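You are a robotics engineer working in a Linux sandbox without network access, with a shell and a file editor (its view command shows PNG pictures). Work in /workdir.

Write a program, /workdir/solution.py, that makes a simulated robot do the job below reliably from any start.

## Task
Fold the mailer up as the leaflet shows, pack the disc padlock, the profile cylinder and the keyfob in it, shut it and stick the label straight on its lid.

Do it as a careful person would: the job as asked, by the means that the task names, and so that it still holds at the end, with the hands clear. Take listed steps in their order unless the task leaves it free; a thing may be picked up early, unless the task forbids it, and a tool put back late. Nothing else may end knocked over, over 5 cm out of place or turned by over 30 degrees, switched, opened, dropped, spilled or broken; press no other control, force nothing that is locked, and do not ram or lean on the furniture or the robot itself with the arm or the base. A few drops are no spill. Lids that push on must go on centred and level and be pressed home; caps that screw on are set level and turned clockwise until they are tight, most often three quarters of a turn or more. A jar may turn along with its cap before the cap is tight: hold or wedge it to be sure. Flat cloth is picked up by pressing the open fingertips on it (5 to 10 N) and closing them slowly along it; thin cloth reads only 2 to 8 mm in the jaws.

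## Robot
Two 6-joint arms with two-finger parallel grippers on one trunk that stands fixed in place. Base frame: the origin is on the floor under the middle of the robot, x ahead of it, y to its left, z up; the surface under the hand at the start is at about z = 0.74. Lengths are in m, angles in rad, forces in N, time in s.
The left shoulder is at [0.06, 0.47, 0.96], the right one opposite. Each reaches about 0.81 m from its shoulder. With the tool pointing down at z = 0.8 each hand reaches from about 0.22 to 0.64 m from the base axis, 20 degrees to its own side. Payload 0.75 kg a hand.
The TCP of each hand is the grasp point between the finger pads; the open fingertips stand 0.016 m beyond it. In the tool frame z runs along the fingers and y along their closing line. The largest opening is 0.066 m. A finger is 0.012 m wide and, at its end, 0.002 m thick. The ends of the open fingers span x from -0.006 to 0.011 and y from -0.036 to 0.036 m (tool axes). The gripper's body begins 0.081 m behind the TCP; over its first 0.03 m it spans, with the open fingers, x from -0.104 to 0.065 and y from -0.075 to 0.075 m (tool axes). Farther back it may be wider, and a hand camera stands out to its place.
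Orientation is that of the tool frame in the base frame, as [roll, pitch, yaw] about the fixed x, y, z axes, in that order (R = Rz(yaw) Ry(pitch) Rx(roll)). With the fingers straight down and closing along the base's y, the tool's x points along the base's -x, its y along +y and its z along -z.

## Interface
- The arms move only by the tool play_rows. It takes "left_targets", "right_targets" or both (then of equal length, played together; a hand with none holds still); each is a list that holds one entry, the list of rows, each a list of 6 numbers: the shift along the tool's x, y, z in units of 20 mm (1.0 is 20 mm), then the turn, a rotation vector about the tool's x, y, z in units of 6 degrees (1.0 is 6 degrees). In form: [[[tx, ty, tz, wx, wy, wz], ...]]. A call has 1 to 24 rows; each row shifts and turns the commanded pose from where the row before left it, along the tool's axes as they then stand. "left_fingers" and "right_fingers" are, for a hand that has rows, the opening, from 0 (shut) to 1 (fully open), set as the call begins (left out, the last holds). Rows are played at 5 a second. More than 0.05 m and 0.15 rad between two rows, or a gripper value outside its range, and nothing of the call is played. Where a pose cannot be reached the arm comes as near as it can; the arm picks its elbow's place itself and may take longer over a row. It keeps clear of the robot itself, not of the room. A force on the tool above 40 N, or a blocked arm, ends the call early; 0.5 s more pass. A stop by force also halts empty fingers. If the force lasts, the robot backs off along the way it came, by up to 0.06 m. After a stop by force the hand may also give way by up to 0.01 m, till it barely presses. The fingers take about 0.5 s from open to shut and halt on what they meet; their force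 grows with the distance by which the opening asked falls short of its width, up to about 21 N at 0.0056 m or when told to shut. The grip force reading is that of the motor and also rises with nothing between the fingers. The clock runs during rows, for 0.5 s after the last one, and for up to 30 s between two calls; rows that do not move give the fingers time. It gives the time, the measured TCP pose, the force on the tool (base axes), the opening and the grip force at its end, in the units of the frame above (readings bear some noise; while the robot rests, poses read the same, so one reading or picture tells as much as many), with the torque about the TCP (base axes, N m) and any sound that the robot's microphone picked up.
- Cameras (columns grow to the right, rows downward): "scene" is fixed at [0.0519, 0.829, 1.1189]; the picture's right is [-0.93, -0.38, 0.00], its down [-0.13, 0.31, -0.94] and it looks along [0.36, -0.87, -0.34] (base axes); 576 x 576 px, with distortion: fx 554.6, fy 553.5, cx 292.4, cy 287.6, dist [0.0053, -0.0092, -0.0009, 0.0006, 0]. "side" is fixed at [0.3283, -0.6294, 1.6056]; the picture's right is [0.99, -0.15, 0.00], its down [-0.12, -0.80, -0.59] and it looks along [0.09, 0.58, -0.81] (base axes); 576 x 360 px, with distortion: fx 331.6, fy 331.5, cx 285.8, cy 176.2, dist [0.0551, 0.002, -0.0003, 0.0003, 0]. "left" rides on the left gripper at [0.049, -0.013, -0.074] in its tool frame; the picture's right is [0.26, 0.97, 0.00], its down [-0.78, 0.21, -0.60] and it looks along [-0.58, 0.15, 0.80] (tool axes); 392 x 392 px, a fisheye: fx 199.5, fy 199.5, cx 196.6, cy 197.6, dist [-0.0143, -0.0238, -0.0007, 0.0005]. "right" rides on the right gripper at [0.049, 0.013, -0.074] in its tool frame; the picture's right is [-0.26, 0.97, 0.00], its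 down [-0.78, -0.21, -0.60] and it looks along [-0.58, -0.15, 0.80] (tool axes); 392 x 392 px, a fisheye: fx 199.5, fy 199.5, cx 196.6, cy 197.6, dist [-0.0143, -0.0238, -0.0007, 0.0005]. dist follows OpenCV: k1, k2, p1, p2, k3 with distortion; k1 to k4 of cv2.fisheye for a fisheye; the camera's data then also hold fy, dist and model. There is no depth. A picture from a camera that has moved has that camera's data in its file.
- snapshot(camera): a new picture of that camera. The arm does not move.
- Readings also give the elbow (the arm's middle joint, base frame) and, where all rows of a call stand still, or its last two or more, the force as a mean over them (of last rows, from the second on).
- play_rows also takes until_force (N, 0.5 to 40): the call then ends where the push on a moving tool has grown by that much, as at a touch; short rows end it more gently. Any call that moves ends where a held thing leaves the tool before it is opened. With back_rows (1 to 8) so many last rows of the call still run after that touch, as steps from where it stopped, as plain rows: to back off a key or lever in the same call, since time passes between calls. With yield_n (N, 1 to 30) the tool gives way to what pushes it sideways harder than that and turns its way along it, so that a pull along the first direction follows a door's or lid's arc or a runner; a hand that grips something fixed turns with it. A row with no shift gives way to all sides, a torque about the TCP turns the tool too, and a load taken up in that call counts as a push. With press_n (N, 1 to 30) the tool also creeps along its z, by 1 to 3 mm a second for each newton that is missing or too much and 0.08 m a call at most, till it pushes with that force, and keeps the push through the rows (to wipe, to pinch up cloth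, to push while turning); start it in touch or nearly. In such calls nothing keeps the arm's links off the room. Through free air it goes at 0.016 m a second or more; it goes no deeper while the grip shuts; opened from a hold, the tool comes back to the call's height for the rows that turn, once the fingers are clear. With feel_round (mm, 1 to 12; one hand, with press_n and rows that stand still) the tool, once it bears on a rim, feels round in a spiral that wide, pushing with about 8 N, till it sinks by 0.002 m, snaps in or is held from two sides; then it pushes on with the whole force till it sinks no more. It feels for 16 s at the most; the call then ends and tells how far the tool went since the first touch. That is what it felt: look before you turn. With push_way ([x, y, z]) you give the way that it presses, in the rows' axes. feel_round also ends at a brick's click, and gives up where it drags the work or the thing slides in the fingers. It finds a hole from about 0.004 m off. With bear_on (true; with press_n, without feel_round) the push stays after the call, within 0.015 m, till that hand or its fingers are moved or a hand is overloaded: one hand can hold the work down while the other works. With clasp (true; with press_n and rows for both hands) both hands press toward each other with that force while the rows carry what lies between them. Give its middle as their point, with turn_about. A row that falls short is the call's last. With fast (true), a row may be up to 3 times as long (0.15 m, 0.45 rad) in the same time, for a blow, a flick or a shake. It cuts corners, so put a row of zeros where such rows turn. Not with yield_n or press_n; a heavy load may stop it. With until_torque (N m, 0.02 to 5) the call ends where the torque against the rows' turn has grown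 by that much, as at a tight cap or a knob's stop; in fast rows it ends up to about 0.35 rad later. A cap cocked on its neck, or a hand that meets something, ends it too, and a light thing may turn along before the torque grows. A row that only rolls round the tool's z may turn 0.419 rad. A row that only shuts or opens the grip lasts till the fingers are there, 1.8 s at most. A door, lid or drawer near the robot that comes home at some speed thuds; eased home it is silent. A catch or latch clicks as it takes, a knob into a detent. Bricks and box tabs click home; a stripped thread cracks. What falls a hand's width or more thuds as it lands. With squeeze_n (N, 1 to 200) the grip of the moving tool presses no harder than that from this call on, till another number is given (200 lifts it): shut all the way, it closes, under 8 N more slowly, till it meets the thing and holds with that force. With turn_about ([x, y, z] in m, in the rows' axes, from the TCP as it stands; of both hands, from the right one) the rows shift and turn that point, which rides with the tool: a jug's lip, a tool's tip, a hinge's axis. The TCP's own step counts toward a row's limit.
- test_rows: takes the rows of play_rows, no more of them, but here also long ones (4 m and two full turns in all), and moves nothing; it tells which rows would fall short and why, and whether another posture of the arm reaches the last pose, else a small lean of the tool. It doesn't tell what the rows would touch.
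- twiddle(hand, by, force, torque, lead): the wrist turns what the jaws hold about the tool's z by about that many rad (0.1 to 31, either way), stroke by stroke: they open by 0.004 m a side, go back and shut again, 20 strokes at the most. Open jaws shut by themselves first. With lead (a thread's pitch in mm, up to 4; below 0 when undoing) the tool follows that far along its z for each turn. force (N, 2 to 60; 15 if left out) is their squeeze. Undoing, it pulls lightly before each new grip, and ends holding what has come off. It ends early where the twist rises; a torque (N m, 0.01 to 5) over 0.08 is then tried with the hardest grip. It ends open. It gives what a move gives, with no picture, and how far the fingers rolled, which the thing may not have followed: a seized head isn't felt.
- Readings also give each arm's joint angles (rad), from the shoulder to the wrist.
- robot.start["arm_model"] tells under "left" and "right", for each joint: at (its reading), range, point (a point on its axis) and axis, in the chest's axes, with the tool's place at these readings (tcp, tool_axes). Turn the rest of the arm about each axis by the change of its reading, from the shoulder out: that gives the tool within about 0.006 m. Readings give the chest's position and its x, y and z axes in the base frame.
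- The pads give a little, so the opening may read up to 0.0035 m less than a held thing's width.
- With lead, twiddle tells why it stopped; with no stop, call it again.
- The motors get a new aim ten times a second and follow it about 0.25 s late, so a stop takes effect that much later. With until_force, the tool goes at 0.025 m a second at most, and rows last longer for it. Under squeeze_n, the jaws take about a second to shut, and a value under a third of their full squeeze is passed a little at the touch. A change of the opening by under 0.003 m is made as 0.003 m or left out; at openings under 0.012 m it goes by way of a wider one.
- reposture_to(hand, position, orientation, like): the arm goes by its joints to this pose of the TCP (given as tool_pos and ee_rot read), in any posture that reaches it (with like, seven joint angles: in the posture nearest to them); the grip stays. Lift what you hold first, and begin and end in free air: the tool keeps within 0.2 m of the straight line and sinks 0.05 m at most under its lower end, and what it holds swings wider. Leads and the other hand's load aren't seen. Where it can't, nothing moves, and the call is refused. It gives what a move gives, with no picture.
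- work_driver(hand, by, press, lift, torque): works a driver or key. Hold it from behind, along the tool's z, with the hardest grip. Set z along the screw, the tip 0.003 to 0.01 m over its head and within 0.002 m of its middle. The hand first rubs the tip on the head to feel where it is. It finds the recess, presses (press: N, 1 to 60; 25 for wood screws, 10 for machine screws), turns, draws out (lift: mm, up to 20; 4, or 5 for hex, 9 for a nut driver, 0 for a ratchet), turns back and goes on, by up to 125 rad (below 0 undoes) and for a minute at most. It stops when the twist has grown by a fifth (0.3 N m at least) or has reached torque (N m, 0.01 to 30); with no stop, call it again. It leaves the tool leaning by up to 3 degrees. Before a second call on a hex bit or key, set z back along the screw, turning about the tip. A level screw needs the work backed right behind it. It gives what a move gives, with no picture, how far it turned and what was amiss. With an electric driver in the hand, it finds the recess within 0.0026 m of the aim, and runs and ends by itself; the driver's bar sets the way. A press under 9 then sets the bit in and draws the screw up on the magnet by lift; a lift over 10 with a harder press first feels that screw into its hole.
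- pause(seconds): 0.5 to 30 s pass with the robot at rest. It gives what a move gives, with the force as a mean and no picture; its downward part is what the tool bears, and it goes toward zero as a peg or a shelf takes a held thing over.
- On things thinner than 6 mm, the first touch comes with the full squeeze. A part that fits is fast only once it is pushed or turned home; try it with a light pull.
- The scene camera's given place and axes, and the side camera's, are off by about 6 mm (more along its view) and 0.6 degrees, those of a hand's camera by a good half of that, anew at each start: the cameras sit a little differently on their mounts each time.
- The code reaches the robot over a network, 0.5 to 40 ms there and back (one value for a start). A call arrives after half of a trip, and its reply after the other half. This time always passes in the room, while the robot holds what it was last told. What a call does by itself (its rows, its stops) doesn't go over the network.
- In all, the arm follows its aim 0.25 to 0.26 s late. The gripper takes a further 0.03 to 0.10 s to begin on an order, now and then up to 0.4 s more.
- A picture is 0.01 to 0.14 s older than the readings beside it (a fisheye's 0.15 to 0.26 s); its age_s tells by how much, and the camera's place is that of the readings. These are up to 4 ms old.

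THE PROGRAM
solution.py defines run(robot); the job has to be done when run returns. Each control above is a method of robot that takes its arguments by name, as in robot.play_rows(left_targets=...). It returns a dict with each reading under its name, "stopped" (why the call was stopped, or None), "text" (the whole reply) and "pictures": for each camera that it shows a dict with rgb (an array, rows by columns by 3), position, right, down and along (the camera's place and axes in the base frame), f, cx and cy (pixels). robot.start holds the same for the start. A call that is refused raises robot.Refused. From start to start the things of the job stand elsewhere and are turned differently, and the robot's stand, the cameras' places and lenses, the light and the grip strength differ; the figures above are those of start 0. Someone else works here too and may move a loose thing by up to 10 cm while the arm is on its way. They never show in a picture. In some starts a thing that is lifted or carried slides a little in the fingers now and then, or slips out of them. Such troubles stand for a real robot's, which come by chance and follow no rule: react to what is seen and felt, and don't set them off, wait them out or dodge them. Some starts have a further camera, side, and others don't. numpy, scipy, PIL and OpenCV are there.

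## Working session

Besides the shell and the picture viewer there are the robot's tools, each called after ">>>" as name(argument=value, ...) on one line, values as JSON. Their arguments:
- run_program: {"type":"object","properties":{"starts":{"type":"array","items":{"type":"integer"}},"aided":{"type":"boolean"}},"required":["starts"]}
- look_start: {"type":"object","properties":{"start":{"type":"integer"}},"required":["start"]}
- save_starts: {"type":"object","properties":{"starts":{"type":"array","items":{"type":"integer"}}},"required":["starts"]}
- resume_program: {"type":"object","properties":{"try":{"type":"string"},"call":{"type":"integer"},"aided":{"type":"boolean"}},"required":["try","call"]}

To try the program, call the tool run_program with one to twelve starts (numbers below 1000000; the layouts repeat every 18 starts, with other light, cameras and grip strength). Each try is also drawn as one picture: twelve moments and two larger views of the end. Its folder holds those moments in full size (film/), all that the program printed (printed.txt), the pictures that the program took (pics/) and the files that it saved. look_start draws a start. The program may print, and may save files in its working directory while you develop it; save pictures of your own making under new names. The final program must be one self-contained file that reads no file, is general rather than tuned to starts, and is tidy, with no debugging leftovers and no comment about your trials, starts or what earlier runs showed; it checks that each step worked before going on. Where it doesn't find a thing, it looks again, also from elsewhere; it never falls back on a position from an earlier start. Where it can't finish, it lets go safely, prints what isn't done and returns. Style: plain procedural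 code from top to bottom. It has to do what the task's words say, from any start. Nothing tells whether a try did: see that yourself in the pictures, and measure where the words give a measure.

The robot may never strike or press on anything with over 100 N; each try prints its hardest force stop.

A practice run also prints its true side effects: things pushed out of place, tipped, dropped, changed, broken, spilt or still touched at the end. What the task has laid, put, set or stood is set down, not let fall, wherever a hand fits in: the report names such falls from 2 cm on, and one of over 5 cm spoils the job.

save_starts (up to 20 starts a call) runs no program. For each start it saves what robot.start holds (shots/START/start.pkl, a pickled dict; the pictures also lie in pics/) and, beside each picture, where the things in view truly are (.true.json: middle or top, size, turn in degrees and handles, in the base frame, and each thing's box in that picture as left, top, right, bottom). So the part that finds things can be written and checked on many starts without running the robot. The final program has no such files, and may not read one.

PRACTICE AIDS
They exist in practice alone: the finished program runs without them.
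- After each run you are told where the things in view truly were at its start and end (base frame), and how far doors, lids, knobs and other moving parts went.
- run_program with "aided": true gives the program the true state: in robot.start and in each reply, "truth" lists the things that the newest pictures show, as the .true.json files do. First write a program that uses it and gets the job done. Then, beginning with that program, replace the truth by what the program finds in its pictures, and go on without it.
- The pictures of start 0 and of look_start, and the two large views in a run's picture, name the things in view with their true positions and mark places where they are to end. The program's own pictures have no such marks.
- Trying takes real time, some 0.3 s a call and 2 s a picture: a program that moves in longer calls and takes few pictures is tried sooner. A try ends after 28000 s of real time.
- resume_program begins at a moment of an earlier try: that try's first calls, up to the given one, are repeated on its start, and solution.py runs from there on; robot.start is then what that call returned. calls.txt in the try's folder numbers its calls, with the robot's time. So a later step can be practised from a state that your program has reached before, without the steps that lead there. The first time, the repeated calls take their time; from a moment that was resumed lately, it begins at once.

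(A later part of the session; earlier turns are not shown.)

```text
truly, at the start (base frame, m): mailer middle [0.343, 0.02, 0.741], turned -62.0 degrees; disc padlock middle [0.408, 0.386, 0.749], turned 44.0 degrees; mailer inside top [0.346, 0.022, 0.743], turned -62.0 degrees; profile cylinder middle [0.478, 0.303, 0.748], turned 14.0 degrees; keyfob middle [0.68, 0.321, 0.748], turned -61.0 degrees; label middle [0.584, -0.309, 0.815], turned -95.0 degrees; mailer left back ear middle [0.366, 0.177, 0.741], turned to 0.0 degrees (shut 90.0, open 0.0); mailer left lid wing middle [0.455, 0.212, 0.741], turned to 0.0 degrees (shut 90.0, open 0.0); mailer front wall middle [0.259, -0.024, 0.741], turned to 0.0 degrees (shut 90.0, open 0.0); mailer left inner wall middle [0.245, 0.206, 0.741], turned to 0.0 degrees (shut 90.0, open 0.0); mailer left wall top middle [0.261, 0.174, 0.741], turned to 0.0 degrees (shut 90.0, open 0.0); mailer left outer wall middle [0.279, 0.141, 0.741], turned to 0.0 degrees (shut 90.0, open 0.0); mailer right front ear middle [0.319, -0.136, 0.741], turned to -0.0 degrees (shut 90.0, open 0.0); mailer right outer wall middle [0.407, -0.101, 0.741], turned to 0.0 degrees (shut 90.0, open 0.0); mailer left front ear middle [0.2, 0.089, 0.741], turned to -0.0 degrees (shut 90.0, open 0.0); mailer lid middle [0.509, 0.108, 0.741], turned to -0.0 degrees (shut 90.0, open 0.0)
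truly, at the end (base frame, m): mailer middle [0.391, 0.089, 0.741], turned -85.0 degrees; disc padlock middle [0.392, 0.088, 0.752], turned -85.0 degrees; mailer inside top [0.395, 0.089, 0.743], turned -85.0 degrees; profile cylinder middle [0.396, 0.031, 0.751], turned -175.0 degrees; keyfob middle [0.386, 0.148, 0.751], turned -176.0 degrees; label middle [0.393, 0.065, 0.808], turned -87.0 degrees; mailer left wall top middle [0.383, 0.188, 0.808], turned to 92.3 degrees (shut 90.0, open 0.0); mailer lid middle [0.392, 0.089, 0.806], turned to 91.5 degrees (shut 90.0, open 0.0); mailer left lid wing middle [0.385, 0.178, 0.781], turned to 96.4 degrees (shut 90.0, open 0.0); mailer left inner wall middle [0.383, 0.185, 0.775], turned to 87.1 degrees (shut 90.0, open 0.0); mailer left outer wall middle [0.382, 0.192, 0.775], turned to 89.6 degrees (shut 90.0, open 0.0); mailer left front ear middle [0.349, 0.185, 0.774], turned to 89.5 degrees (shut 90.0, open 0.0); mailer left back ear middle [0.416, 0.191, 0.773], turned to 89.6 degrees (shut 90.0, open 0.0); mailer right wall top middle [0.4, -0.011, 0.808], turned to 93.4 degrees (shut 90.0, open 0.0); mailer back wall middle [0.452, 0.094, 0.775], turned to 90.7 degrees (shut 90.0, open 0.0); mailer front wall middle [0.33, 0.083, 0.775], turned to 89.4 degrees (shut 90.0, open 0.0)
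truly, parts that move: mailer left back ear turns from 90 (shut) to 0 (open) degrees: 0 at the start, -4.8 to 165.3 on the way, 89.6 at the end; mailer left lid wing turns from 90 (shut) to 0 (open) degrees: 0 at the start, -25.6 to 162 on the way, 96.4 at the end; mailer front wall turns from 90 (shut) to 0 (open) degrees: 0 at the start, 0 to 92.2 on the way, 89.4 at the end; mailer left inner wall turns from 90 (shut) to 0 (open) degrees: 0 at the start, 0 to 110.9 on the way, 87.1 at the end; mailer left wall top turns from 90 (shut) to 0 (open) degrees: 0 at the start, -0.1 to 97.6 on the way, 92.3 at the end; mailer left outer wall turns from 90 (shut) to 0 (open) degrees: 0 at the start, 0 to 90.5 on the way, 89.6 at the end; mailer right front ear turns from 90 (shut) to 0 (open) degrees: -0 at the start, -24.7 to 170.6 on the way, 89.5 at the end; mailer right outer wall turns from 90 (shut) to 0 (open) degrees: 0 at the start, -2.5 to 90.4 on the way, 89.6 at the end

start 102: the program ran to its end; ended at 1502 s after 1041 calls; force stops 0; side effects: none; picture: runs/103_start102/film.png
truly, at the start (base frame, m): mailer middle [0.336, 0.004, 0.741], turned -64.0 degrees; disc padlock middle [0.687, 0.404, 0.749], turned -6.0 degrees; mailer inside top [0.34, 0.005, 0.743], turned -64.0 degrees; profile cylinder middle [0.541, 0.304, 0.748], turned 146.0 degrees; keyfob middle [0.681, 0.215, 0.748], turned 13.0 degrees; label middle [0.5, -0.33, 0.815], turned -95.0 degrees; mailer left lid wing middle [0.455, 0.192, 0.741], turned to 0.0 degrees (shut 90.0, open 0.0); mailer left back ear middle [0.364, 0.159, 0.741], turned to 0.0 degrees (shut 90.0, open 0.0); mailer front wall middle [0.251, -0.038, 0.741], turned to 0.0 degrees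 (shut 90.0, open 0.0); mailer left inner wall middle [0.244, 0.192, 0.741], turned to 0.0 degrees (shut 90.0, open 0.0); mailer left wall top middle [0.26, 0.16, 0.741], turned to 0.0 degrees (shut 90.0, open 0.0); mailer left outer wall middle [0.276, 0.127, 0.741], turned to 0.0 degrees (shut 90.0, open 0.0); mailer right front ear middle [0.308, -0.152, 0.741], turned to -0.0 degrees (shut 90.0, open 0.0); mailer right outer wall middle [0.396, -0.119, 0.741], turned to 0.0 degrees (shut 90.0, open 0.0); mailer left front ear middle [0.196, 0.077, 0.741], turned to -0.0 degrees (shut 90.0, open 0.0); mailer back wall middle [0.422, 0.045, 0.741], turned to -0.0 degrees (shut 90.0, open 0.0)
truly, at the end (base frame, m): mailer middle [0.397, 0.091, 0.741], turned -84.0 degrees; disc padlock middle [0.397, 0.087, 0.752], turned -85.0 degrees; mailer inside top [0.401, 0.091, 0.743], turned -84.0 degrees; profile cylinder middle [0.404, 0.03, 0.751], turned 5.0 degrees; keyfob middle [0.392, 0.145, 0.751], turned -175.0 degrees; label middle [0.399, 0.071, 0.808], turned -85.0 degrees; mailer left wall top middle [0.387, 0.191, 0.808], turned to 93.0 degrees (shut 90.0, open 0.0); mailer lid middle [0.398, 0.091, 0.806], turned to 91.5 degrees (shut 90.0, open 0.0); mailer left lid wing middle [0.389, 0.18, 0.781], turned to 95.4 degrees (shut 90.0, open 0.0); mailer left inner wall middle [0.388, 0.187, 0.775], turned to 86.4 degrees (shut 90.0, open 0.0); mailer left outer wall middle [0.387, 0.194, 0.775], turned to 89.6 degrees (shut 90.0, open 0.0); mailer left front ear middle [0.353, 0.187, 0.774], turned to 89.5 degrees (shut 90.0, open 0.0); mailer left back ear middle [0.421, 0.194, 0.773], turned to 89.6 degrees (shut 90.0, open 0.0); mailer right wall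 top middle [0.407, -0.009, 0.808], turned to 93.7 degrees (shut 90.0, open 0.0); mailer back wall middle [0.458, 0.097, 0.775], turned to 90.8 degrees (shut 90.0, open 0.0); mailer front wall middle [0.335, 0.085, 0.775], turned to 89.4 degrees (shut 90.0, open 0.0)
truly, parts that move: mailer left lid wing turns from 90 (shut) to 0 (open) degrees: 0 at the start, -26.3 to 160.2 on the way, 95.4 at the end; mailer left back ear turns from 90 (shut) to 0 (open) degrees: 0 at the start, -6.3 to 163.6 on the way, 89.6 at the end; mailer front wall turns from 90 (shut) to 0 (open) degrees: 0 at the start, 0 to 92.2 on the way, 89.4 at the end; mailer left inner wall turns from 90 (shut) to 0 (open) degrees: 0 at the start, 0 to 110.8 on the way, 86.4 at the end; mailer left wall top turns from 90 (shut) to 0 (open) degrees: 0 at the start, -0.1 to 98.1 on the way, 93 at the end; mailer left outer wall turns from 90 (shut) to 0 (open) degrees: 0 at the start, -0.1 to 90.4 on the way, 89.6 at the end; mailer right front ear turns from 90 (shut) to 0 (open) degrees: -0 at the start, -18.8 to 165.7 on the way, 89.5 at the end; mailer right outer wall turns from 90 (shut) to 0 (open) degrees: 0 at the start, -3.1 to 90.4 on the way, 89.6 at the end

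start 103: the program ran to its end; ended at 1492 s after 1040 calls; force stops 0; side effects: none; picture: runs/103_start103/film.png
truly, at the start (base frame, m): mailer middle [0.277, 0.023, 0.741], turned -87.0 degrees; disc padlock middle [0.247, 0.347, 0.749], turned 103.0 degrees; mailer inside top [0.281, 0.024, 0.743], turned -87.0 degrees; profile cylinder middle [0.487, 0.277, 0.748], turned 80.0 degrees; keyfob middle [0.614, 0.178, 0.748], turned 89.0 degrees; label middle [0.45, -0.353, 0.815], turned -114.0 degrees; mailer left back ear middle [0.363, 0.156, 0.741], turned to 0.0 degrees (shut 90.0, open 0.0); mailer left inner wall middle [0.264, 0.233, 0.741], turned to 0.0 degrees (shut 90.0, open 0.0); mailer left wall top middle [0.266, 0.197, 0.741], turned to 0.0 degrees (shut 90.0, open 0.0); mailer left lid wing middle [0.459, 0.151, 0.741], turned to 0.0 degrees (shut 90.0, open 0.0); mailer left outer wall middle [0.269, 0.16, 0.741], turned to 0.0 degrees (shut 90.0, open 0.0); mailer back wall middle [0.372, 0.029, 0.741], turned to -0.0 degrees (shut 90.0, open 0.0); mailer left front ear middle [0.176, 0.145, 0.741], turned to -0.0 degrees (shut 90.0, open 0.0); mailer lid middle [0.465, 0.034, 0.741], turned to -0.0 degrees (shut 90.0, open 0.0); mailer right outer wall middle [0.285, -0.113, 0.741], turned to 0.0 degrees (shut 90.0, open 0.0); mailer right wall top middle [0.287, -0.15, 0.741], turned to 0.0 degrees (shut 90.0, open 0.0)
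truly, at the end (base frame, m): mailer middle [0.4, 0.084, 0.741], turned -85.0 degrees; disc padlock middle [0.402, 0.081, 0.752], turned -84.0 degrees; mailer inside top [0.404, 0.085, 0.743], turned -85.0 degrees; profile cylinder middle [0.404, 0.025, 0.751], turned 5.0 degrees; keyfob middle [0.395, 0.14, 0.751], turned 2.0 degrees; label middle [0.401, 0.064, 0.808], turned -86.0 degrees; mailer left wall top middle [0.391, 0.184, 0.808], turned to 91.0 degrees (shut 90.0, open 0.0); mailer lid middle [0.4, 0.085, 0.806], turned to 91.5 degrees (shut 90.0, open 0.0); mailer left lid wing middle [0.393, 0.173, 0.781], turned to 97.1 degrees (shut 90.0, open 0.0); mailer left inner wall middle [0.391, 0.181, 0.775], turned to 88.4 degrees (shut 90.0, open 0.0); mailer left outer wall middle [0.391, 0.188, 0.775], turned to 89.6 degrees (shut 90.0, open 0.0); mailer left back ear middle [0.425, 0.187, 0.773], turned to 89.6 degrees (shut 90.0, open 0.0); mailer left front ear middle [0.357, 0.181, 0.774], turned to 89.5 degrees (shut 90.0, open 0.0); mailer right wall top middle [0.408, -0.015, 0.808], turned to 91.8 degrees (shut 90.0, open 0.0); mailer back wall middle [0.46, 0.09, 0.775], turned to 90.7 degrees (shut 90.0, open 0.0); mailer front wall middle [0.338, 0.079, 0.775], turned to 89.4 degrees (shut 90.0, open 0.0)
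truly, parts that move: mailer left back ear turns from 90 (shut) to 0 (open) degrees: 0 at the start, -17.9 to 161.6 on the way, 89.6 at the end; mailer left inner wall turns from 90 (shut) to 0 (open) degrees: 0 at the start, 0 to 111 on the way, 88.4 at the end; mailer left wall top turns from 90 (shut) to 0 (open) degrees: 0 at the start, -0.1 to 97.9 on the way, 91 at the end; mailer left lid wing turns from 90 (shut) to 0 (open) degrees: 0 at the start, -26.3 to 163.1 on the way, 97.1 at the end; mailer left outer wall turns from 90 (shut) to 0 (open) degrees: 0 at the start, -0.1 to 90.4 on the way, 89.6 at the end; mailer back wall turns from 90 (shut) to 0 (open) degrees: -0 at the start, -0 to 91.1 on the way, 90.7 at the end; mailer left front ear turns from 90 (shut) to 0 (open) degrees: -0 at the start, -39.8 to 161.3 on the way, 89.5 at the end; mailer lid turns from 90 (shut) to 0 (open) degrees: -0 at the start, -11.4 to 91.5 on the way, 91.5 at the end

start 104: the program ran to its end; ended at 1401 s after 964 calls; force stops 0; side effects: none; picture: runs/103_start104/film.png
truly, at the start (base frame, m): mailer middle [0.305, 0.078, 0.741], turned -83.0 degrees; disc padlock middle [0.534, 0.313, 0.749], turned -169.0 degrees; mailer inside top [0.309, 0.078, 0.743], turned -83.0 degrees; profile cylinder middle [0.412, 0.32, 0.748], turned -10.0 degrees; keyfob middle [0.63, 0.393, 0.748], turned 85.0 degrees; label middle [0.615, -0.258, 0.815], turned -101.0 degrees; mailer right outer wall middle [0.322, -0.058, 0.741], turned to 0.0 degrees (shut 90.0, open 0.0); mailer right wall top middle [0.327, -0.095, 0.741], turned to 0.0 degrees (shut 90.0, open 0.0); mailer right back ear middle [0.414, -0.037, 0.741], turned to 0.0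 degrees (shut 90.0, open 0.0); mailer right inner wall middle [0.332, -0.131, 0.741], turned to 0.0 degrees (shut 90.0, open 0.0); mailer right front ear middle [0.228, -0.06, 0.741], turned to -0.0 degrees (shut 90.0, open 0.0); mailer back wall middle [0.4, 0.09, 0.741], turned to -0.0 degrees (shut 90.0, open 0.0); mailer right lid wing middle [0.507, -0.015, 0.741], turned to 0.0 degrees (shut 90.0, open 0.0); mailer front wall middle [0.211, 0.066, 0.741], turned to 0.0 degrees (shut 90.0, open 0.0); mailer lid middle [0.492, 0.101, 0.741], turned to -0.0 degrees (shut 90.0, open 0.0); mailer left lid wing middle [0.478, 0.218, 0.741], turned to 0.0 degrees (shut 90.0, open 0.0)
truly, at the end (base frame, m): mailer middle [0.403, 0.085, 0.741], turned -86.0 degrees; disc padlock middle [0.402, 0.086, 0.752], turned 95.0 degrees; mailer inside top [0.407, 0.085, 0.743], turned -86.0 degrees; profile cylinder middle [0.406, 0.026, 0.751], turned -176.0 degrees; keyfob middle [0.398, 0.145, 0.751], turned 4.0 degrees; label middle [0.406, 0.063, 0.808], turned -86.0 degrees; mailer left wall top middle [0.395, 0.184, 0.808], turned to 91.2 degrees (shut 90.0, open 0.0); mailer lid middle [0.404, 0.085, 0.806], turned to 91.5 degrees (shut 90.0, open 0.0); mailer left lid wing middle [0.397, 0.175, 0.781], turned to 93.7 degrees (shut 90.0, open 0.0); mailer left inner wall middle [0.395, 0.181, 0.775], turned to 88.2 degrees (shut 90.0, open 0.0); mailer left outer wall middle [0.395, 0.188, 0.775], turned to 89.6 degrees (shut 90.0, open 0.0); mailer left front ear middle [0.361, 0.182, 0.774], turned to 89.5 degrees (shut 90.0, open 0.0); mailer left back ear middle [0.429, 0.187, 0.773], turned to 89.6 degrees (shut 90.0, open 0.0); mailer right wall top middle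 [0.41, -0.015, 0.808], turned to 92.9 degrees (shut 90.0, open 0.0); mailer back wall middle [0.464, 0.089, 0.775], turned to 90.7 degrees (shut 90.0, open 0.0); mailer front wall middle [0.341, 0.08, 0.775], turned to 89.4 degrees (shut 90.0, open 0.0)
truly, parts that move: mailer right outer wall turns from 90 (shut) to 0 (open) degrees: 0 at the start, -4.9 to 90.4 on the way, 89.6 at the end; mailer right wall top turns from 90 (shut) to 0 (open) degrees: 0 at the start, -0.1 to 99 on the way, 92.9 at the end; mailer right back ear turns from 90 (shut) to 0 (open) degrees: 0 at the start, -17.4 to 164.1 on the way, 89.6 at the end; mailer right inner wall turns from 90 (shut) to 0 (open) degrees: 0 at the start, 0 to 110.9 on the way, 86.5 at the end; mailer right front ear turns from 90 (shut) to 0 (open) degrees: -0 at the start, -15.9 to 161.8 on the way, 89.5 at the end; mailer back wall turns from 90 (shut) to 0 (open) degrees: -0 at the start, -0 to 91.1 on the way, 90.7 at the end; mailer right lid wing turns from 90 (shut) to 0 (open) degrees: 0 at the start, 0 to 164.5 on the way, 97.8 at the end; mailer front wall turns from 90 (shut) to 0 (open) degrees: 0 at the start, 0 to 92.2 on the way, 89.4 at the end

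start 105: the program ran to its end; ended at 1473 s after 1012 calls; force stops 0; side effects: none; picture: runs/103_start105/film.png
truly, at the start (base frame, m): mailer middle [0.323, 0.012, 0.741], turned -58.0 degrees; disc padlock middle [0.505, 0.297, 0.749], turned 32.0 degrees; mailer inside top [0.326, 0.014, 0.743], turned -58.0 degrees; profile cylinder middle [0.255, 0.37, 0.748], turned -112.0 degrees; keyfob middle [0.628, 0.254, 0.748], turned 68.0 degrees; label middle [0.419, -0.285, 0.815], turned -121.0 degrees; mailer left lid wing middle [0.423, 0.211, 0.741], turned to 0.0 degrees (shut 90.0, open 0.0); mailer left back ear middle [0.336, 0.17, 0.741], turned to 0.0 degrees (shut 90.0, open 0.0); mailer left inner wall middle [0.213, 0.191, 0.741], turned to 0.0 degrees (shut 90.0, open 0.0); mailer front wall middle [0.242, -0.037, 0.741], turned to 0.0 degrees (shut 90.0, open 0.0); mailer left wall top middle [0.232, 0.16, 0.741], turned to 0.0 degrees (shut 90.0, open 0.0); mailer left outer wall middle [0.251, 0.129, 0.741], turned to 0.0 degrees (shut 90.0, open 0.0); mailer right front ear middle [0.31, -0.146, 0.741], turned to -0.0 degrees (shut 90.0, open 0.0); mailer right outer wall middle [0.395, -0.105, 0.741], turned to 0.0 degrees (shut 90.0, open 0.0); mailer lid middle [0.483, 0.111, 0.741], turned to -0.0 degrees (shut 90.0, open 0.0); mailer tuck flap middle [0.56, 0.158, 0.741], turned to -0.0 degrees (shut 90.0, open 0.0)
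truly, at the end (base frame, m): mailer middle [0.404, 0.095, 0.741], turned -91.0 degrees; disc padlock middle [0.402, 0.09, 0.752], turned -92.0 degrees; mailer inside top [0.408, 0.095, 0.743], turned -91.0 degrees; profile cylinder middle [0.401, 0.032, 0.751], turned -1.0 degrees; keyfob middle [0.403, 0.149, 0.751], turned 180.0 degrees; label middle [0.405, 0.074, 0.808], turned -91.0 degrees; mailer left wall top middle [0.406, 0.195, 0.808], turned to 92.0 degrees (shut 90.0, open 0.0); mailer lid middle [0.405, 0.095, 0.806], turned to 91.5 degrees (shut 90.0, open 0.0); mailer left lid wing middle [0.407, 0.185, 0.781], turned to 92.5 degrees (shut 90.0, open 0.0); mailer left inner wall middle [0.406, 0.191, 0.775], turned to 87.4 degrees (shut 90.0, open 0.0); mailer left outer wall middle [0.406, 0.198, 0.775], turned to 89.6 degrees (shut 90.0, open 0.0); mailer left front ear middle [0.372, 0.195, 0.774], turned to 89.5 degrees (shut 90.0, open 0.0); mailer left back ear middle [0.44, 0.194, 0.773], turned to 89.6 degrees (shut 90.0, open 0.0); mailer right wall top middle [0.402, -0.006, 0.808], turned to 92.6 degrees (shut 90.0, open 0.0); mailer back wall middle [0.465, 0.093, 0.775], turned to 90.7 degrees (shut 90.0, open 0.0); mailer front wall middle [0.342, 0.096, 0.775], turned to 89.4 degrees (shut 90.0, open 0.0)
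truly, parts that move: mailer left lid wing turns from 90 (shut) to 0 (open) degrees: 0 at the start, -26.9 to 160.4 on the way, 92.5 at the end; mailer left back ear turns from 90 (shut) to 0 (open) degrees: 0 at the start, -18.6 to 161.2 on the way, 89.6 at the end; mailer left inner wall turns from 90 (shut) to 0 (open) degrees: 0 at the start, 0 to 110.8 on the way, 87.4 at the end; mailer front wall turns from 90 (shut) to 0 (open) degrees: 0 at the start, 0 to 92.2 on the way, 89.4 at the end; mailer left wall top turns from 90 (shut) to 0 (open) degrees: 0 at the start, -0.2 to 98.7 on the way, 92 at the end; mailer left outer wall turns from 90 (shut) to 0 (open) degrees: 0 at the start, -0.1 to 90.4 on the way, 89.6 at the end; mailer right front ear turns from 90 (shut) to 0 (open) degrees: -0 at the start, -15.4 to 158.1 on the way, 89.5 at the end; mailer right outer wall turns from 90 (shut) to 0 (open) degrees: 0 at the start, -4.2 to 90.4 on the way, 89.6 at the end

start 106: the program ran to its end; ended at 1470 s after 1012 calls; force stops 0; side effects: none; picture: runs/103_start106/film.png
truly, at the start (base frame, m): mailer middle [0.279, 0.025, 0.741], turned -89.0 degrees; disc padlock middle [0.32, 0.392, 0.749], turned -54.0 degrees; mailer inside top [0.283, 0.025, 0.743], turned -89.0 degrees; profile cylinder middle [0.503, 0.36, 0.748], turned 54.0 degrees; keyfob middle [0.478, 0.262, 0.748], turned -86.0 degrees; label middle [0.48, -0.379, 0.815], turned -125.0 degrees; mailer right outer wall middle [0.282, -0.112, 0.741], turned to 0.0 degrees (shut 90.0, open 0.0); mailer right wall top middle [0.283, -0.149, 0.741], turned to 0.0 degrees (shut 90.0, open 0.0); mailer left inner wall middle [0.275, 0.235, 0.741],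 turned to 0.0 degrees (shut 90.0, open 0.0); mailer left wall top middle [0.276, 0.199, 0.741], turned to 0.0 degrees (shut 90.0, open 0.0); mailer right back ear middle [0.376, -0.1, 0.741], turned to 0.0 degrees (shut 90.0, open 0.0); mailer left back ear middle [0.37, 0.155, 0.741], turned to 0.0 degrees (shut 90.0, open 0.0); mailer right front ear middle [0.188, -0.104, 0.741], turned to -0.0 degrees (shut 90.0, open 0.0); mailer left outer wall middle [0.276, 0.162, 0.741], turned to 0.0 degrees (shut 90.0, open 0.0); mailer right inner wall middle [0.284, -0.185, 0.741], turned to 0.0 degrees (shut 90.0, open 0.0); mailer back wall middle [0.374, 0.027, 0.741], turned to -0.0 degrees (shut 90.0, open 0.0)
truly, at the end (base frame, m): mailer middle [0.401, 0.084, 0.741], turned -86.0 degrees; disc padlock middle [0.4, 0.084, 0.752], turned 94.0 degrees; mailer inside top [0.405, 0.085, 0.743], turned -86.0 degrees; profile cylinder middle [0.406, 0.027, 0.751], turned -176.0 degrees; keyfob middle [0.397, 0.142, 0.751], turned -178.0 degrees; label middle [0.403, 0.064, 0.808], turned -86.0 degrees; mailer left wall top middle [0.394, 0.184, 0.808], turned to 91.7 degrees (shut 90.0, open 0.0); mailer lid middle [0.402, 0.084, 0.806], turned to 91.5 degrees (shut 90.0, open 0.0); mailer left lid wing middle [0.395, 0.174, 0.781], turned to 94.1 degrees (shut 90.0, open 0.0); mailer left inner wall middle [0.394, 0.18, 0.775], turned to 87.6 degrees (shut 90.0, open 0.0); mailer left outer wall middle [0.393, 0.187, 0.775], turned to 89.6 degrees (shut 90.0, open 0.0); mailer left back ear middle [0.427, 0.187, 0.773], turned to 89.6 degrees (shut 90.0, open 0.0); mailer left front ear middle [0.359, 0.181, 0.774], turned to 89.5 degrees (shut 90.0, open 0.0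); mailer right wall top middle [0.409, -0.016, 0.808], turned to 93.7 degrees (shut 90.0, open 0.0); mailer back wall middle [0.462, 0.089, 0.775], turned to 90.7 degrees (shut 90.0, open 0.0); mailer front wall middle [0.34, 0.079, 0.775], turned to 89.4 degrees (shut 90.0, open 0.0)
truly, parts that move: mailer right outer wall turns from 90 (shut) to 0 (open) degrees: 0 at the start, -5.6 to 90.4 on the way, 89.6 at the end; mailer right wall top turns from 90 (shut) to 0 (open) degrees: 0 at the start, -0.2 to 98.1 on the way, 93.7 at the end; mailer left inner wall turns from 90 (shut) to 0 (open) degrees: 0 at the start, 0 to 110.5 on the way, 87.6 at the end; mailer left wall top turns from 90 (shut) to 0 (open) degrees: 0 at the start, -0.2 to 99 on the way, 91.7 at the end; mailer right back ear turns from 90 (shut) to 0 (open) degrees: 0 at the start, -17.6 to 163.5 on the way, 89.6 at the end; mailer left back ear turns from 90 (shut) to 0 (open) degrees: 0 at the start, -17.6 to 162.8 on the way, 89.6 at the end; mailer right front ear turns from 90 (shut) to 0 (open) degrees: -0 at the start, -19.5 to 163.7 on the way, 89.5 at the end; mailer left outer wall turns from 90 (shut) to 0 (open) degrees: 0 at the start, -0.1 to 90.4 on the way, 89.6 at the end
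```

```bash
cd /workdir/runs; for s in 95 96 97 98 99 100 101 102 103 104 105 106; do echo "== $s: $(cat 103_start$s/printed.txt)"; done; ls 103_start98 103_start99/film; head -5 103_start98/calls.txt; grep -n -i -E 'stop|force' 103_start98/calls.txt | head
```

```text
== 95: 
== 96: 
== 97: 
== 98: 
== 99: 
== 100: 
== 101: 
== 102: 
== 103: 
== 104: 
== 105: 
== 106: 
103_start98:
calls.txt
film
film.png
pics
printed.txt
solution.py

103_start99/film:
00_0s.png
01_49s.png
02_89s.png
03_142s.png
04_226s.png
05_347s.png
06_531s.png
07_690s.png
08_851s.png
09_1049s.png
10_1228s.png
11_1496s.png
1 1.4 s reposture_to
2 2.5 s reposture_to
3 2.5 s snapshot
4 2.5 s snapshot
5 5.8 s play_rows
```

View /workdir/runs/103_start99/film.png

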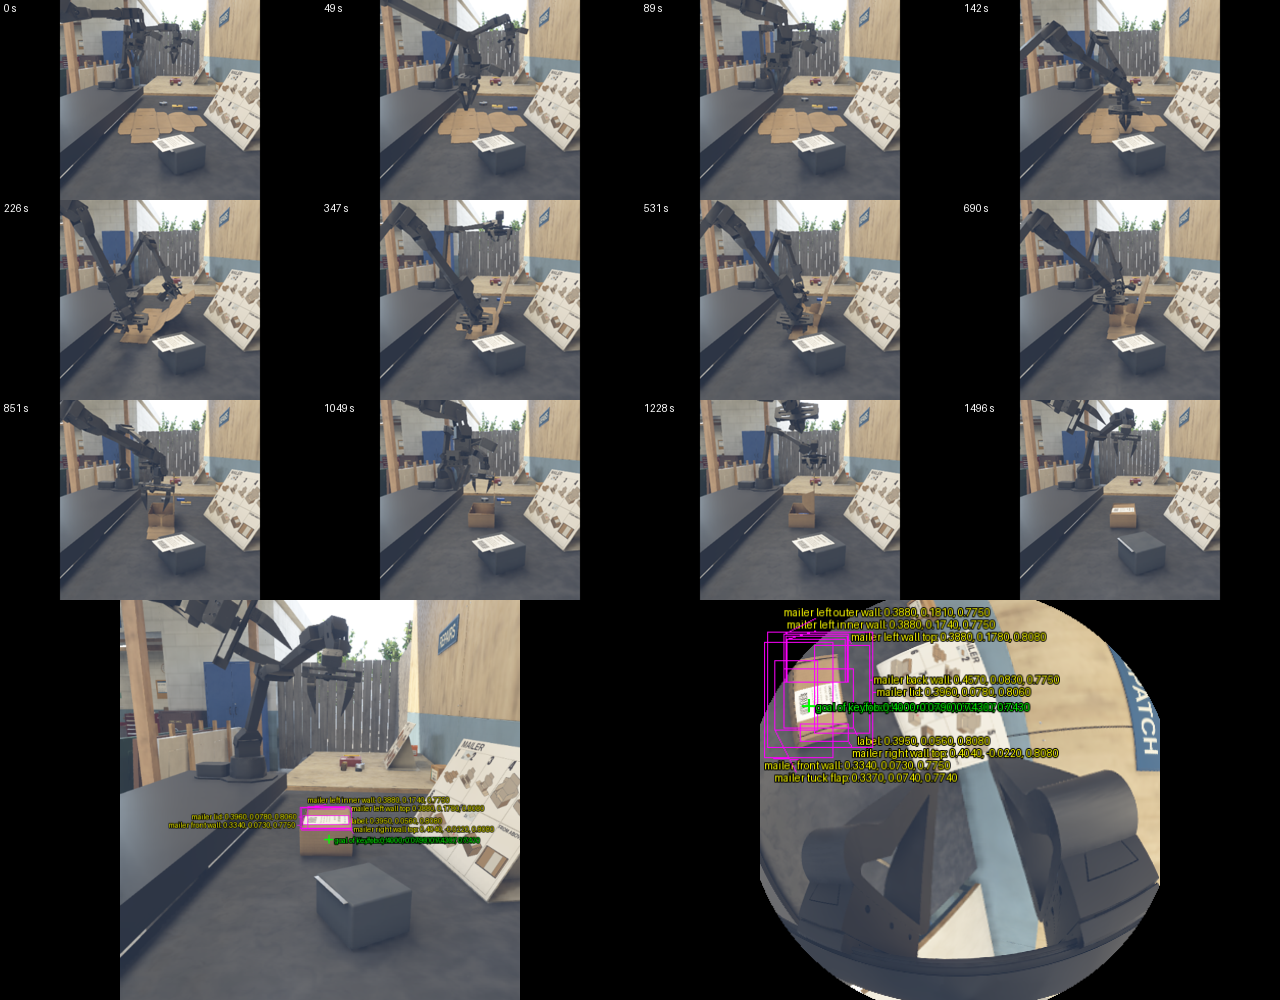

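View /workdir/runs/103_start98/film.png

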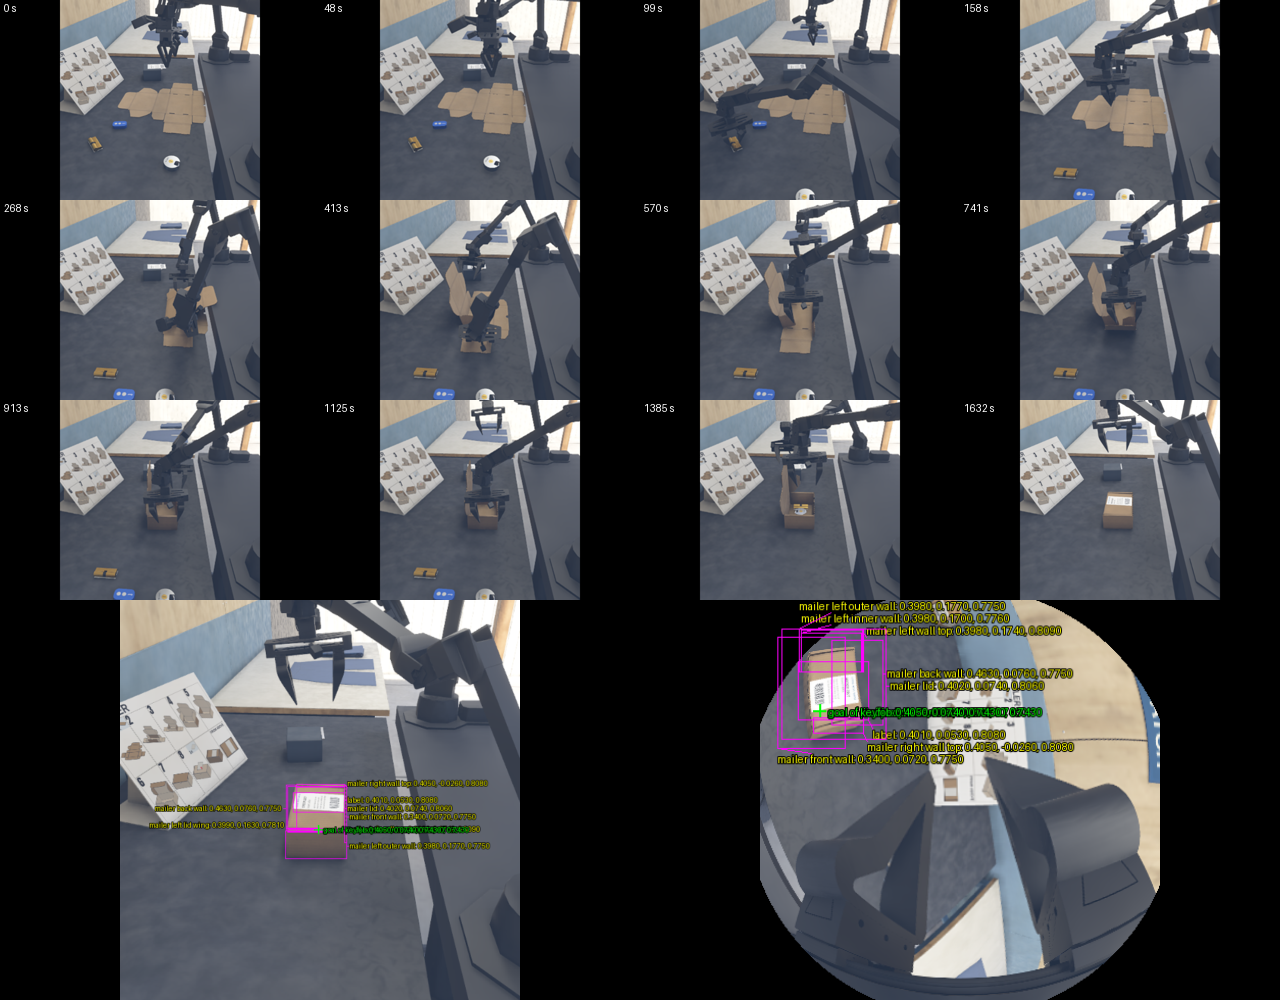

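```bash
cd /workdir/runs; ls 103_start99/pics | grep png | wc -l; ls 103_start99/pics | grep png | tail -70 | tr '\n' ' '; echo; ls 103_start98/pics | grep png | wc -l; cat ../dev/mont.py; sed -n '/^STEPS/,$p' ../solution.py
```

```text
69
000_left.png 000_right.png 000_scene.png 000_side.png 003_left.png 004_right.png 008_left.png 011_left.png 013_left.png 016_left.png 020_right.png 022_right.png 025_right.png 027_right.png 036_left.png 042_left.png 048_left.png 057_left.png 078_left.png 100_left.png 1010_left.png 1021_right.png 1027_right.png 1042_left.png 1046_left.png 1095_left.png 135_left.png 138_right.png 216_left.png 225_right.png 231_right.png 237_right.png 251_left.png 255_right.png 289_left.png 298_right.png 330_right.png 338_left.png 398_left.png 407_right.png 439_left.png 447_right.png 479_right.png 488_left.png 527_left.png 535_right.png 611_left.png 618_right.png 667_right.png 675_left.png 735_right.png 743_left.png 780_left.png 786_right.png 798_left.png 811_left.png 819_left.png 831_left.png 837_left.png 842_left.png 848_left.png 861_left.png 869_left.png 883_left.png 916_right.png 922_left.png 954_left.png 960_right.png 972_left.png 
71
import sys,cv2,numpy as np,glob
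# mont.py OUT COLS SIZE files...
out,cols,size=sys.argv[1],int(sys.argv[2]),int(sys.argv[3]); ims=[]
for f in sys.argv[4:]:
    im=cv2.imread(f); s=size/im.shape[1]; im=cv2.resize(im,None,fx=s,fy=s,interpolation=cv2.INTER_AREA if s<1 else cv2.INTER_CUBIC)
    cv2.putText(im,f.split('/')[-1][:-4],(3,14),0,0.5,(0,255,255),1); ims.append(im)
h=max(i.shape[0] for i in ims); ims=[cv2.copyMakeBorder(i,0,h-i.shape[0],0,size-i.shape[1],0) for i in ims]
while len(ims)%cols: ims.append(ims[0]*0)
cv2.imwrite(out,np.vstack([np.hstack(ims[i:i+cols]) for i in range(0,len(ims),cols)]))
STEPS = [
    ('finding the blank', calibrate),
    ('clearing room to fold', clear_room),
    ('squaring the blank up', slide_to, (0.305, 0.05, 0), (95, 135), 10, 110),
    ('raising the back wall', fold, raise_back_wall, 'left', 'back', 69),
    ('sliding the blank forward', slide_forward),
    ('folding the left back ear', fold, fold_back_ear, 'left', 'left back ear', 78),
    ('folding the right back ear', fold, fold_back_ear, 'right', 'right back ear', 78),
    ('raising the front wall', fold, raise_front_wall, 'left', 'front', 74),
    ('folding the left front ear', fold, fold_front_ear, 'left', 'left front ear', 78),
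    ('folding the right front ear', fold, fold_front_ear, 'right', 'right front ear', 78),
    ('lifting the left side', fold, start_side, 'left', 'left outer wall', 29),
    ('rolling the left side in', lock_side, 'left'),
    ('lifting the right side', fold, start_side, 'right', 'right outer wall', 29),
    ('rolling the right side in', lock_side, 'right'),
    ('shifting the tray', shift_tray),
    ('packing the profile cylinder', move_item, 'profile cylinder', pack, in_mailer),
    ('packing the keyfob', move_item, 'keyfob', pack, in_mailer),
    ('packing the disc padlock', move_item, 'disc padlock', pack, in_mailer),
    ('folding the right wing', fold, fold_wing, 'right', 'right wing', 88),
    ('folding the left wing', fold, fold_wing, 'left', 'left wing', 88),
    ('shutting the lid', shut_lid),
    ('sticking the label on', stick_label),
]


def clear_hands():
    for hand in HANDS:
        go({hand: where(hand)}, {hand: min(OPENING, width(hand) + 0.02)}, rest=2, squeeze_n=200)
        withdraw(hand)


def run(robot):
    begin(robot)
    for number, (what, step, *arguments) in enumerate(STEPS):
        try:
            trouble = None if step(*arguments) else 'it did not work'
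        except Exception as error:
            trouble = error
        if trouble:
            print('Stopped at %s: %s. Not done: %s.' % (what, trouble, ', '.join(later[0] for later in STEPS[number:])))
            break
    clear_hands()
```

```bash
cd /workdir/src; cat f_fold.py | sed -n '/^def /p' ; grep -n "clicks" ../solution.py
```

```text
def take_card(hand, T, bend=1, opening=0.04):
def release(hand, opening=0.03):
def take_flap(name, x, edge, T, held_at):
def raise_back_wall(hand):
def raise_front_wall(hand):
def grip_front(hand, degrees, y=50, force=14):
def grip_back_ear(hand):
def fold_back_ear(hand):
def fold_front_ear(hand):
def side_panels(hand):
def start_side(hand):
def over_side(hand, y, z, heading=180, out=0):
def rolling_path(hand):
def righting_path(hand):
def roll_side(hand):
def seat_tabs(hand):
def press_side(hand):
def seen_folded(hand, name, least, choices):
def keep_in_place():
def fold(step, hand, name, least):
def lock_side(hand):
365:        S['clicks'] += S['now']['text'].count('click')
717:    S.update(robot=robot, now=robot.start, q={}, commanded={}, way={}, force={}, mount={}, items={}, clicks=0,
1134:    for name, degrees in zip(side_panels(hand), (90, 80, 100) if S['clicks'] else (50, 50, 60)):
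1135:        expect(name, degrees, 0 if S['clicks'] else 8)
1137:        expect(name, 90, 0 if S['clicks'] else 4)
1156:            if not S['clicks']:
1162:        if S['clicks']:
1174:        if S['clicks'] >= 2:
1177:    for name in (side_panels(hand) + [hand + ' front ear', hand + ' back ear']) * (S['clicks'] > 0):
1179:    return S['clicks'] > 0
1212:    S['clicks'] = 0
1214:        if not S['clicks']:
1221:            S['clicks'] = 0
```

```bash
cd /workdir/runs; python3 ../dev/mont.py /tmp/m99.png 3 420 103_start99/pics/{869_left,883_left,916_right,922_left,954_left,960_right}.png; ls 103_start98/pics | grep png | sort -n | tr '\n' ' '; echo; sed -n 1120,1235p ../solution.py; for s in 98 99; do echo $s; grep -n snapshot 103_start$s/calls.txt | awk '{printf "%s ", $2}'; echo; done
```

```text
000_left.png 000_right.png 000_scene.png 000_side.png 003_left.png 004_right.png 008_left.png 011_left.png 013_left.png 016_left.png 020_right.png 022_right.png 025_right.png 027_right.png 036_left.png 042_left.png 048_left.png 057_left.png 079_left.png 100_left.png 136_left.png 139_right.png 217_left.png 226_right.png 232_right.png 238_right.png 252_left.png 256_right.png 290_left.png 299_right.png 332_right.png 340_left.png 400_left.png 408_right.png 441_left.png 449_right.png 481_right.png 490_left.png 529_left.png 537_right.png 642_left.png 649_right.png 701_left.png 709_right.png 758_right.png 766_left.png 826_right.png 834_left.png 871_left.png 877_right.png 889_left.png 902_left.png 910_left.png 921_left.png 926_left.png 931_left.png 938_left.png 951_left.png 959_left.png 972_left.png 1005_right.png 1011_left.png 1043_left.png 1049_right.png 1062_left.png 1099_left.png 1110_right.png 1116_right.png 1132_left.png 1136_left.png 1185_left.png 
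    set_fingers(hand, ASTRIDE)
    go({hand: ready})
    held = push_through(hand, path + path[-1:])
    if held:
        go({hand: (aim(hand), S['force'][hand] * [0.5, 0.5, 1]), holder: (aim(holder), -UP * 14)})
    if held and first:
        release(holder)
        held = grip_back_ear(holder) or grip_front(holder, 88, 33, 18)
    stages = [(77, 70, 180, 8), (76, 62, 180, 4), (76, 52, 180, 0), (76, 40, 180, 0), (80, 28, 180, 0)][2 * sprung:]
    if held and go({hand: [(over_side(hand, *stage), -UP * 4) for stage in stages]}, step=0.004) and arrived(hand, 0.012):
        wait(15)
        seat_tabs(hand)
    release(hand, ASTRIDE)
    release(holder)
    for name, degrees in zip(side_panels(hand), (90, 80, 100) if S['clicks'] else (50, 50, 60)):
        expect(name, degrees, 0 if S['clicks'] else 8)
    for name in (hand + ' front ear', hand + ' back ear'):
        expect(name, 90, 0 if S['clicks'] else 4)


def seat_tabs(hand):
    """Squeeze the rolled wall so that its tabs cross the floor, from lower down where the jaws stall;
    then drag them down, lightly and hard, into their slots."""
    T, low = (placed(facing(hand, 180, 0, 0), spot(hand, -28, 100, z)) for z in (15, 8))
    opening = ASTRIDE
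    for _ in range(4):
        go({hand: T}, {hand: opening})
        go({hand: [T, nudge(T, UP * 0.003), nudge(T, UP * 0.007)]}, {hand: 0}, rest=3)
        if width(hand) < 0.006:
            return
        if width(hand) > 0.012:
            T, opening = nudge(low, -UP * 0.002), width(hand) + 0.005
            continue
        squeezed, opening = where(hand), 0.016
        go({hand: squeezed}, {hand: 0}, rest=1, squeeze_n=6)
        for depth, squeeze, push in ((0.004, 6, 8), (0.009, 18, 22)):
            if not S['clicks']:
                go({hand: (nudge(squeezed, -UP * depth), -UP * push)}, {hand: 0}, rest=1, squeeze_n=squeeze)
        go({hand: where(hand)})
        set_fingers(hand, 0.0105)
        go({hand: (low, -UP * 3)}, step=0.003, rest=1)
        go({hand: low}, {hand: opening}, rest=1, squeeze_n=200)
        if S['clicks']:
            return


def press_side(hand):
    """Press on the rolled wall's top till its tabs have clicked all the way home."""
    T = placed(facing(hand, 90, 20, 0), spot(hand, -3, 97, 71))
    travel(hand, nudge(T, UP * 0.03))
    go({hand: nudge(T, UP * 0.008)}, {hand: 0}, rest=2)
    for force in (19, 24, 28, 32):
        go({hand: [T, (T, -UP * force)]}, step=0.004, rest=1)
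        go({hand: [T, nudge(T, UP * 0.008)]})
        if S['clicks'] >= 2:
            break
    go({hand: nudge(T, UP * 0.04)})
    for name in (side_panels(hand) + [hand + ' front ear', hand + ' back ear']) * (S['clicks'] > 0):
        expect(name, 90, 0)
    return S['clicks'] > 0


def seen_folded(hand, name, least, choices):
    """Look at the panel from both sides, and from elsewhere where it is poorly seen; True where it stands at that angle at least."""
    low, high = (-25, 200, 110), (-25, 135, 220)
    for view in (high, low) if 'wing' in name else (low, high):
        pictures = look(hand, *view, name, choices), look(OTHER[hand], *view)
        fits = np.concatenate([picture['fits'][name] for picture in pictures])
        if fits.sum() >= 0.45 * len(fits):
            return angle(name) >= least
    return False


def keep_in_place():
    """While its sides lie flat, slide the tray back by them where it has wandered from its working place."""
    flat = all(angle(hand + ' outer wall') < 12 for hand in HANDS)
    if flat and 'place' in S and (abs(S['x'][PLACE] - S['place']) > [0.018, 0.02, 0.11]).any():
        slide_to(S['place'], *BY_THE_SIDES)


def fold(step, hand, name, least):
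    """Do a folding step till its panel is seen to stay folded."""
    for _ in range(4):
        keep_in_place()
        step(hand)
        if seen_folded(hand, name, least, [{name: degrees} for degrees in (0, 18, 36, 54, 72, 90)]):
            return True
    return False


def lock_side(hand):
    shapes = [dict(zip(side_panels(hand), degrees)) for degrees in ((40, 4, 8), (45, 18, 30), (35, 20, 65), (50, 50, 60), (90, 72, 106))]
    S['clicks'] = 0
    for _ in range(5):
        if not S['clicks']:
            roll_side(hand)
        if seen_folded(hand, hand + ' outer wall', 75, shapes):
            if press_side(hand):
                return True
            seen_folded(hand, hand + ' outer wall', 75, shapes)
        elif angle(hand + ' outer wall') < 75:
            S['clicks'] = 0
    return False


# ---------------------------------------------------------------- the things to pack
# name: (width across the grip, height, radius of the window it is matched in, least score of a match)

ITEMS = {'disc padlock': (0.057, 0.018, 0.036, 0.5), 'profile cylinder': (0.033, 0.017, 0.043, 0.6), 'keyfob': (0.036, 0.016, 0.038, 0.6)}
VIEWPOINTS = (((0.34, 0.34), (0.53, 0.26), (0.53, 0.46)), ((0.31, 0.16), (0.36, 0.52), (0.55, 0.36)))
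PAD = TIP - [0, 0, 0.005]
GROUNDS = ((90, 93, 105), (160, 130, 105))


def drawing(name, u, v, ground):
    """The thing's colours seen from above, at points given in mm along and across it."""
98
2.5 2.5 9.0 13.0 15.0 19.1 24.5 28.5 30.5 34.5 43.0 51.9 60.4 71.4 94.1 117.2 159.0 161.4 293.9 302.1 308.4 314.0 331.4 333.8 383.7 392.2 441.0 449.2 559.8 568.3 613.3 621.8 666.6 674.7 726.5 735.0 879.5 887.5 948.1 957.2 1023.8 1031.9 1114.3 1122.5 1165.9 1172.7 1185.5 1208.7 1217.9 1231.7 1238.8 1245.5 1253.0 1275.9 1285.1 1308.5 1365.6 1374.5 1430.7 1439.9 1460.4 1502.2 1516.6 1522.2 1548.1 1551.3 1623.6 
99
2.9 2.9 9.1 13.1 15.0 19.0 24.6 28.6 30.5 34.5 42.5 51.4 60.0 71.5 93.5 114.1 153.9 156.3 289.2 297.3 303.4 309.2 326.0 328.2 378.0 386.4 432.8 440.9 550.9 558.9 602.1 610.4 654.2 662.1 714.6 722.9 824.3 832.0 897.3 905.2 986.8 994.8 1037.4 1043.9 1056.6 1079.7 1088.7 1102.9 1109.4 1115.7 1123.2 1146.5 1155.4 1178.3 1234.7 1243.5 1298.4 1307.7 1327.3 1368.8 1383.0 1388.7 1413.8 1416.7 1488.1 
```

View /tmp/m99.png

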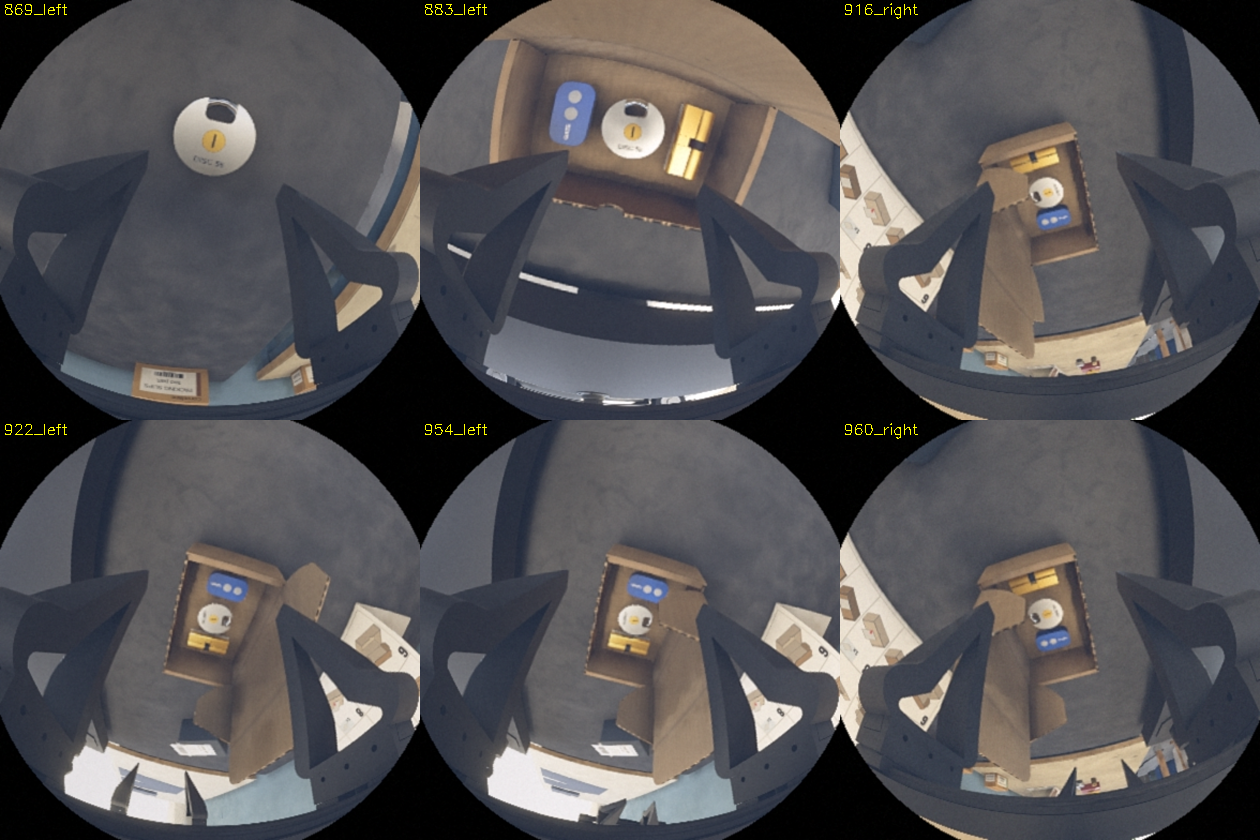

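```bash
cd /workdir/runs; for s in 98 99; do echo "== $s"; done; paste <(awk '$2>=957 && $2<=985' 103_start98/calls.txt) <(awk '$2>=832 && $2<=860' 103_start99/calls.txt); python3 ../dev/mont.py /tmp/m98.png 3 420 103_start98/pics/{642_left,701_left,766_left,972_left,1062_left,1185_left}.png; cmp 103_start98/solution.py ../solution.py && echo same
```

```text
== 98
== 99
653 957.2 s play_rows	565 832.0 s play_rows
654 957.2 s snapshot	566 832.0 s snapshot
655 958.5 s reposture_to	567 833.3 s reposture_to
656 959.7 s reposture_to	568 834.4 s reposture_to
657 960.8 s reposture_to	569 835.5 s reposture_to
658 962.0 s reposture_to	570 836.7 s reposture_to
659 963.1 s reposture_to	571 837.8 s reposture_to
660 964.3 s play_rows	572 839.0 s play_rows
661 967.3 s play_rows	573 841.9 s play_rows
662 969.6 s play_rows	574 844.2 s play_rows
663 970.6 s play_rows	575 845.2 s play_rows
664 971.8 s reposture_to	576 846.4 s reposture_to
665 973.0 s reposture_to	577 847.5 s reposture_to
666 974.5 s reposture_to	578 849.1 s reposture_to
667 975.6 s reposture_to	579 850.1 s reposture_to
668 976.6 s reposture_to	580 851.2 s reposture_to
669 977.7 s reposture_to	581 852.2 s reposture_to
670 978.9 s play_rows	582 853.4 s play_rows
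671 979.6 s play_rows	583 854.1 s play_rows
672 980.6 s play_rows	584 855.0 s play_rows
673 982.4 s play_rows	585 856.7 s play_rows
674 984.5 s play_rows	586 858.7 s play_rows
same
```

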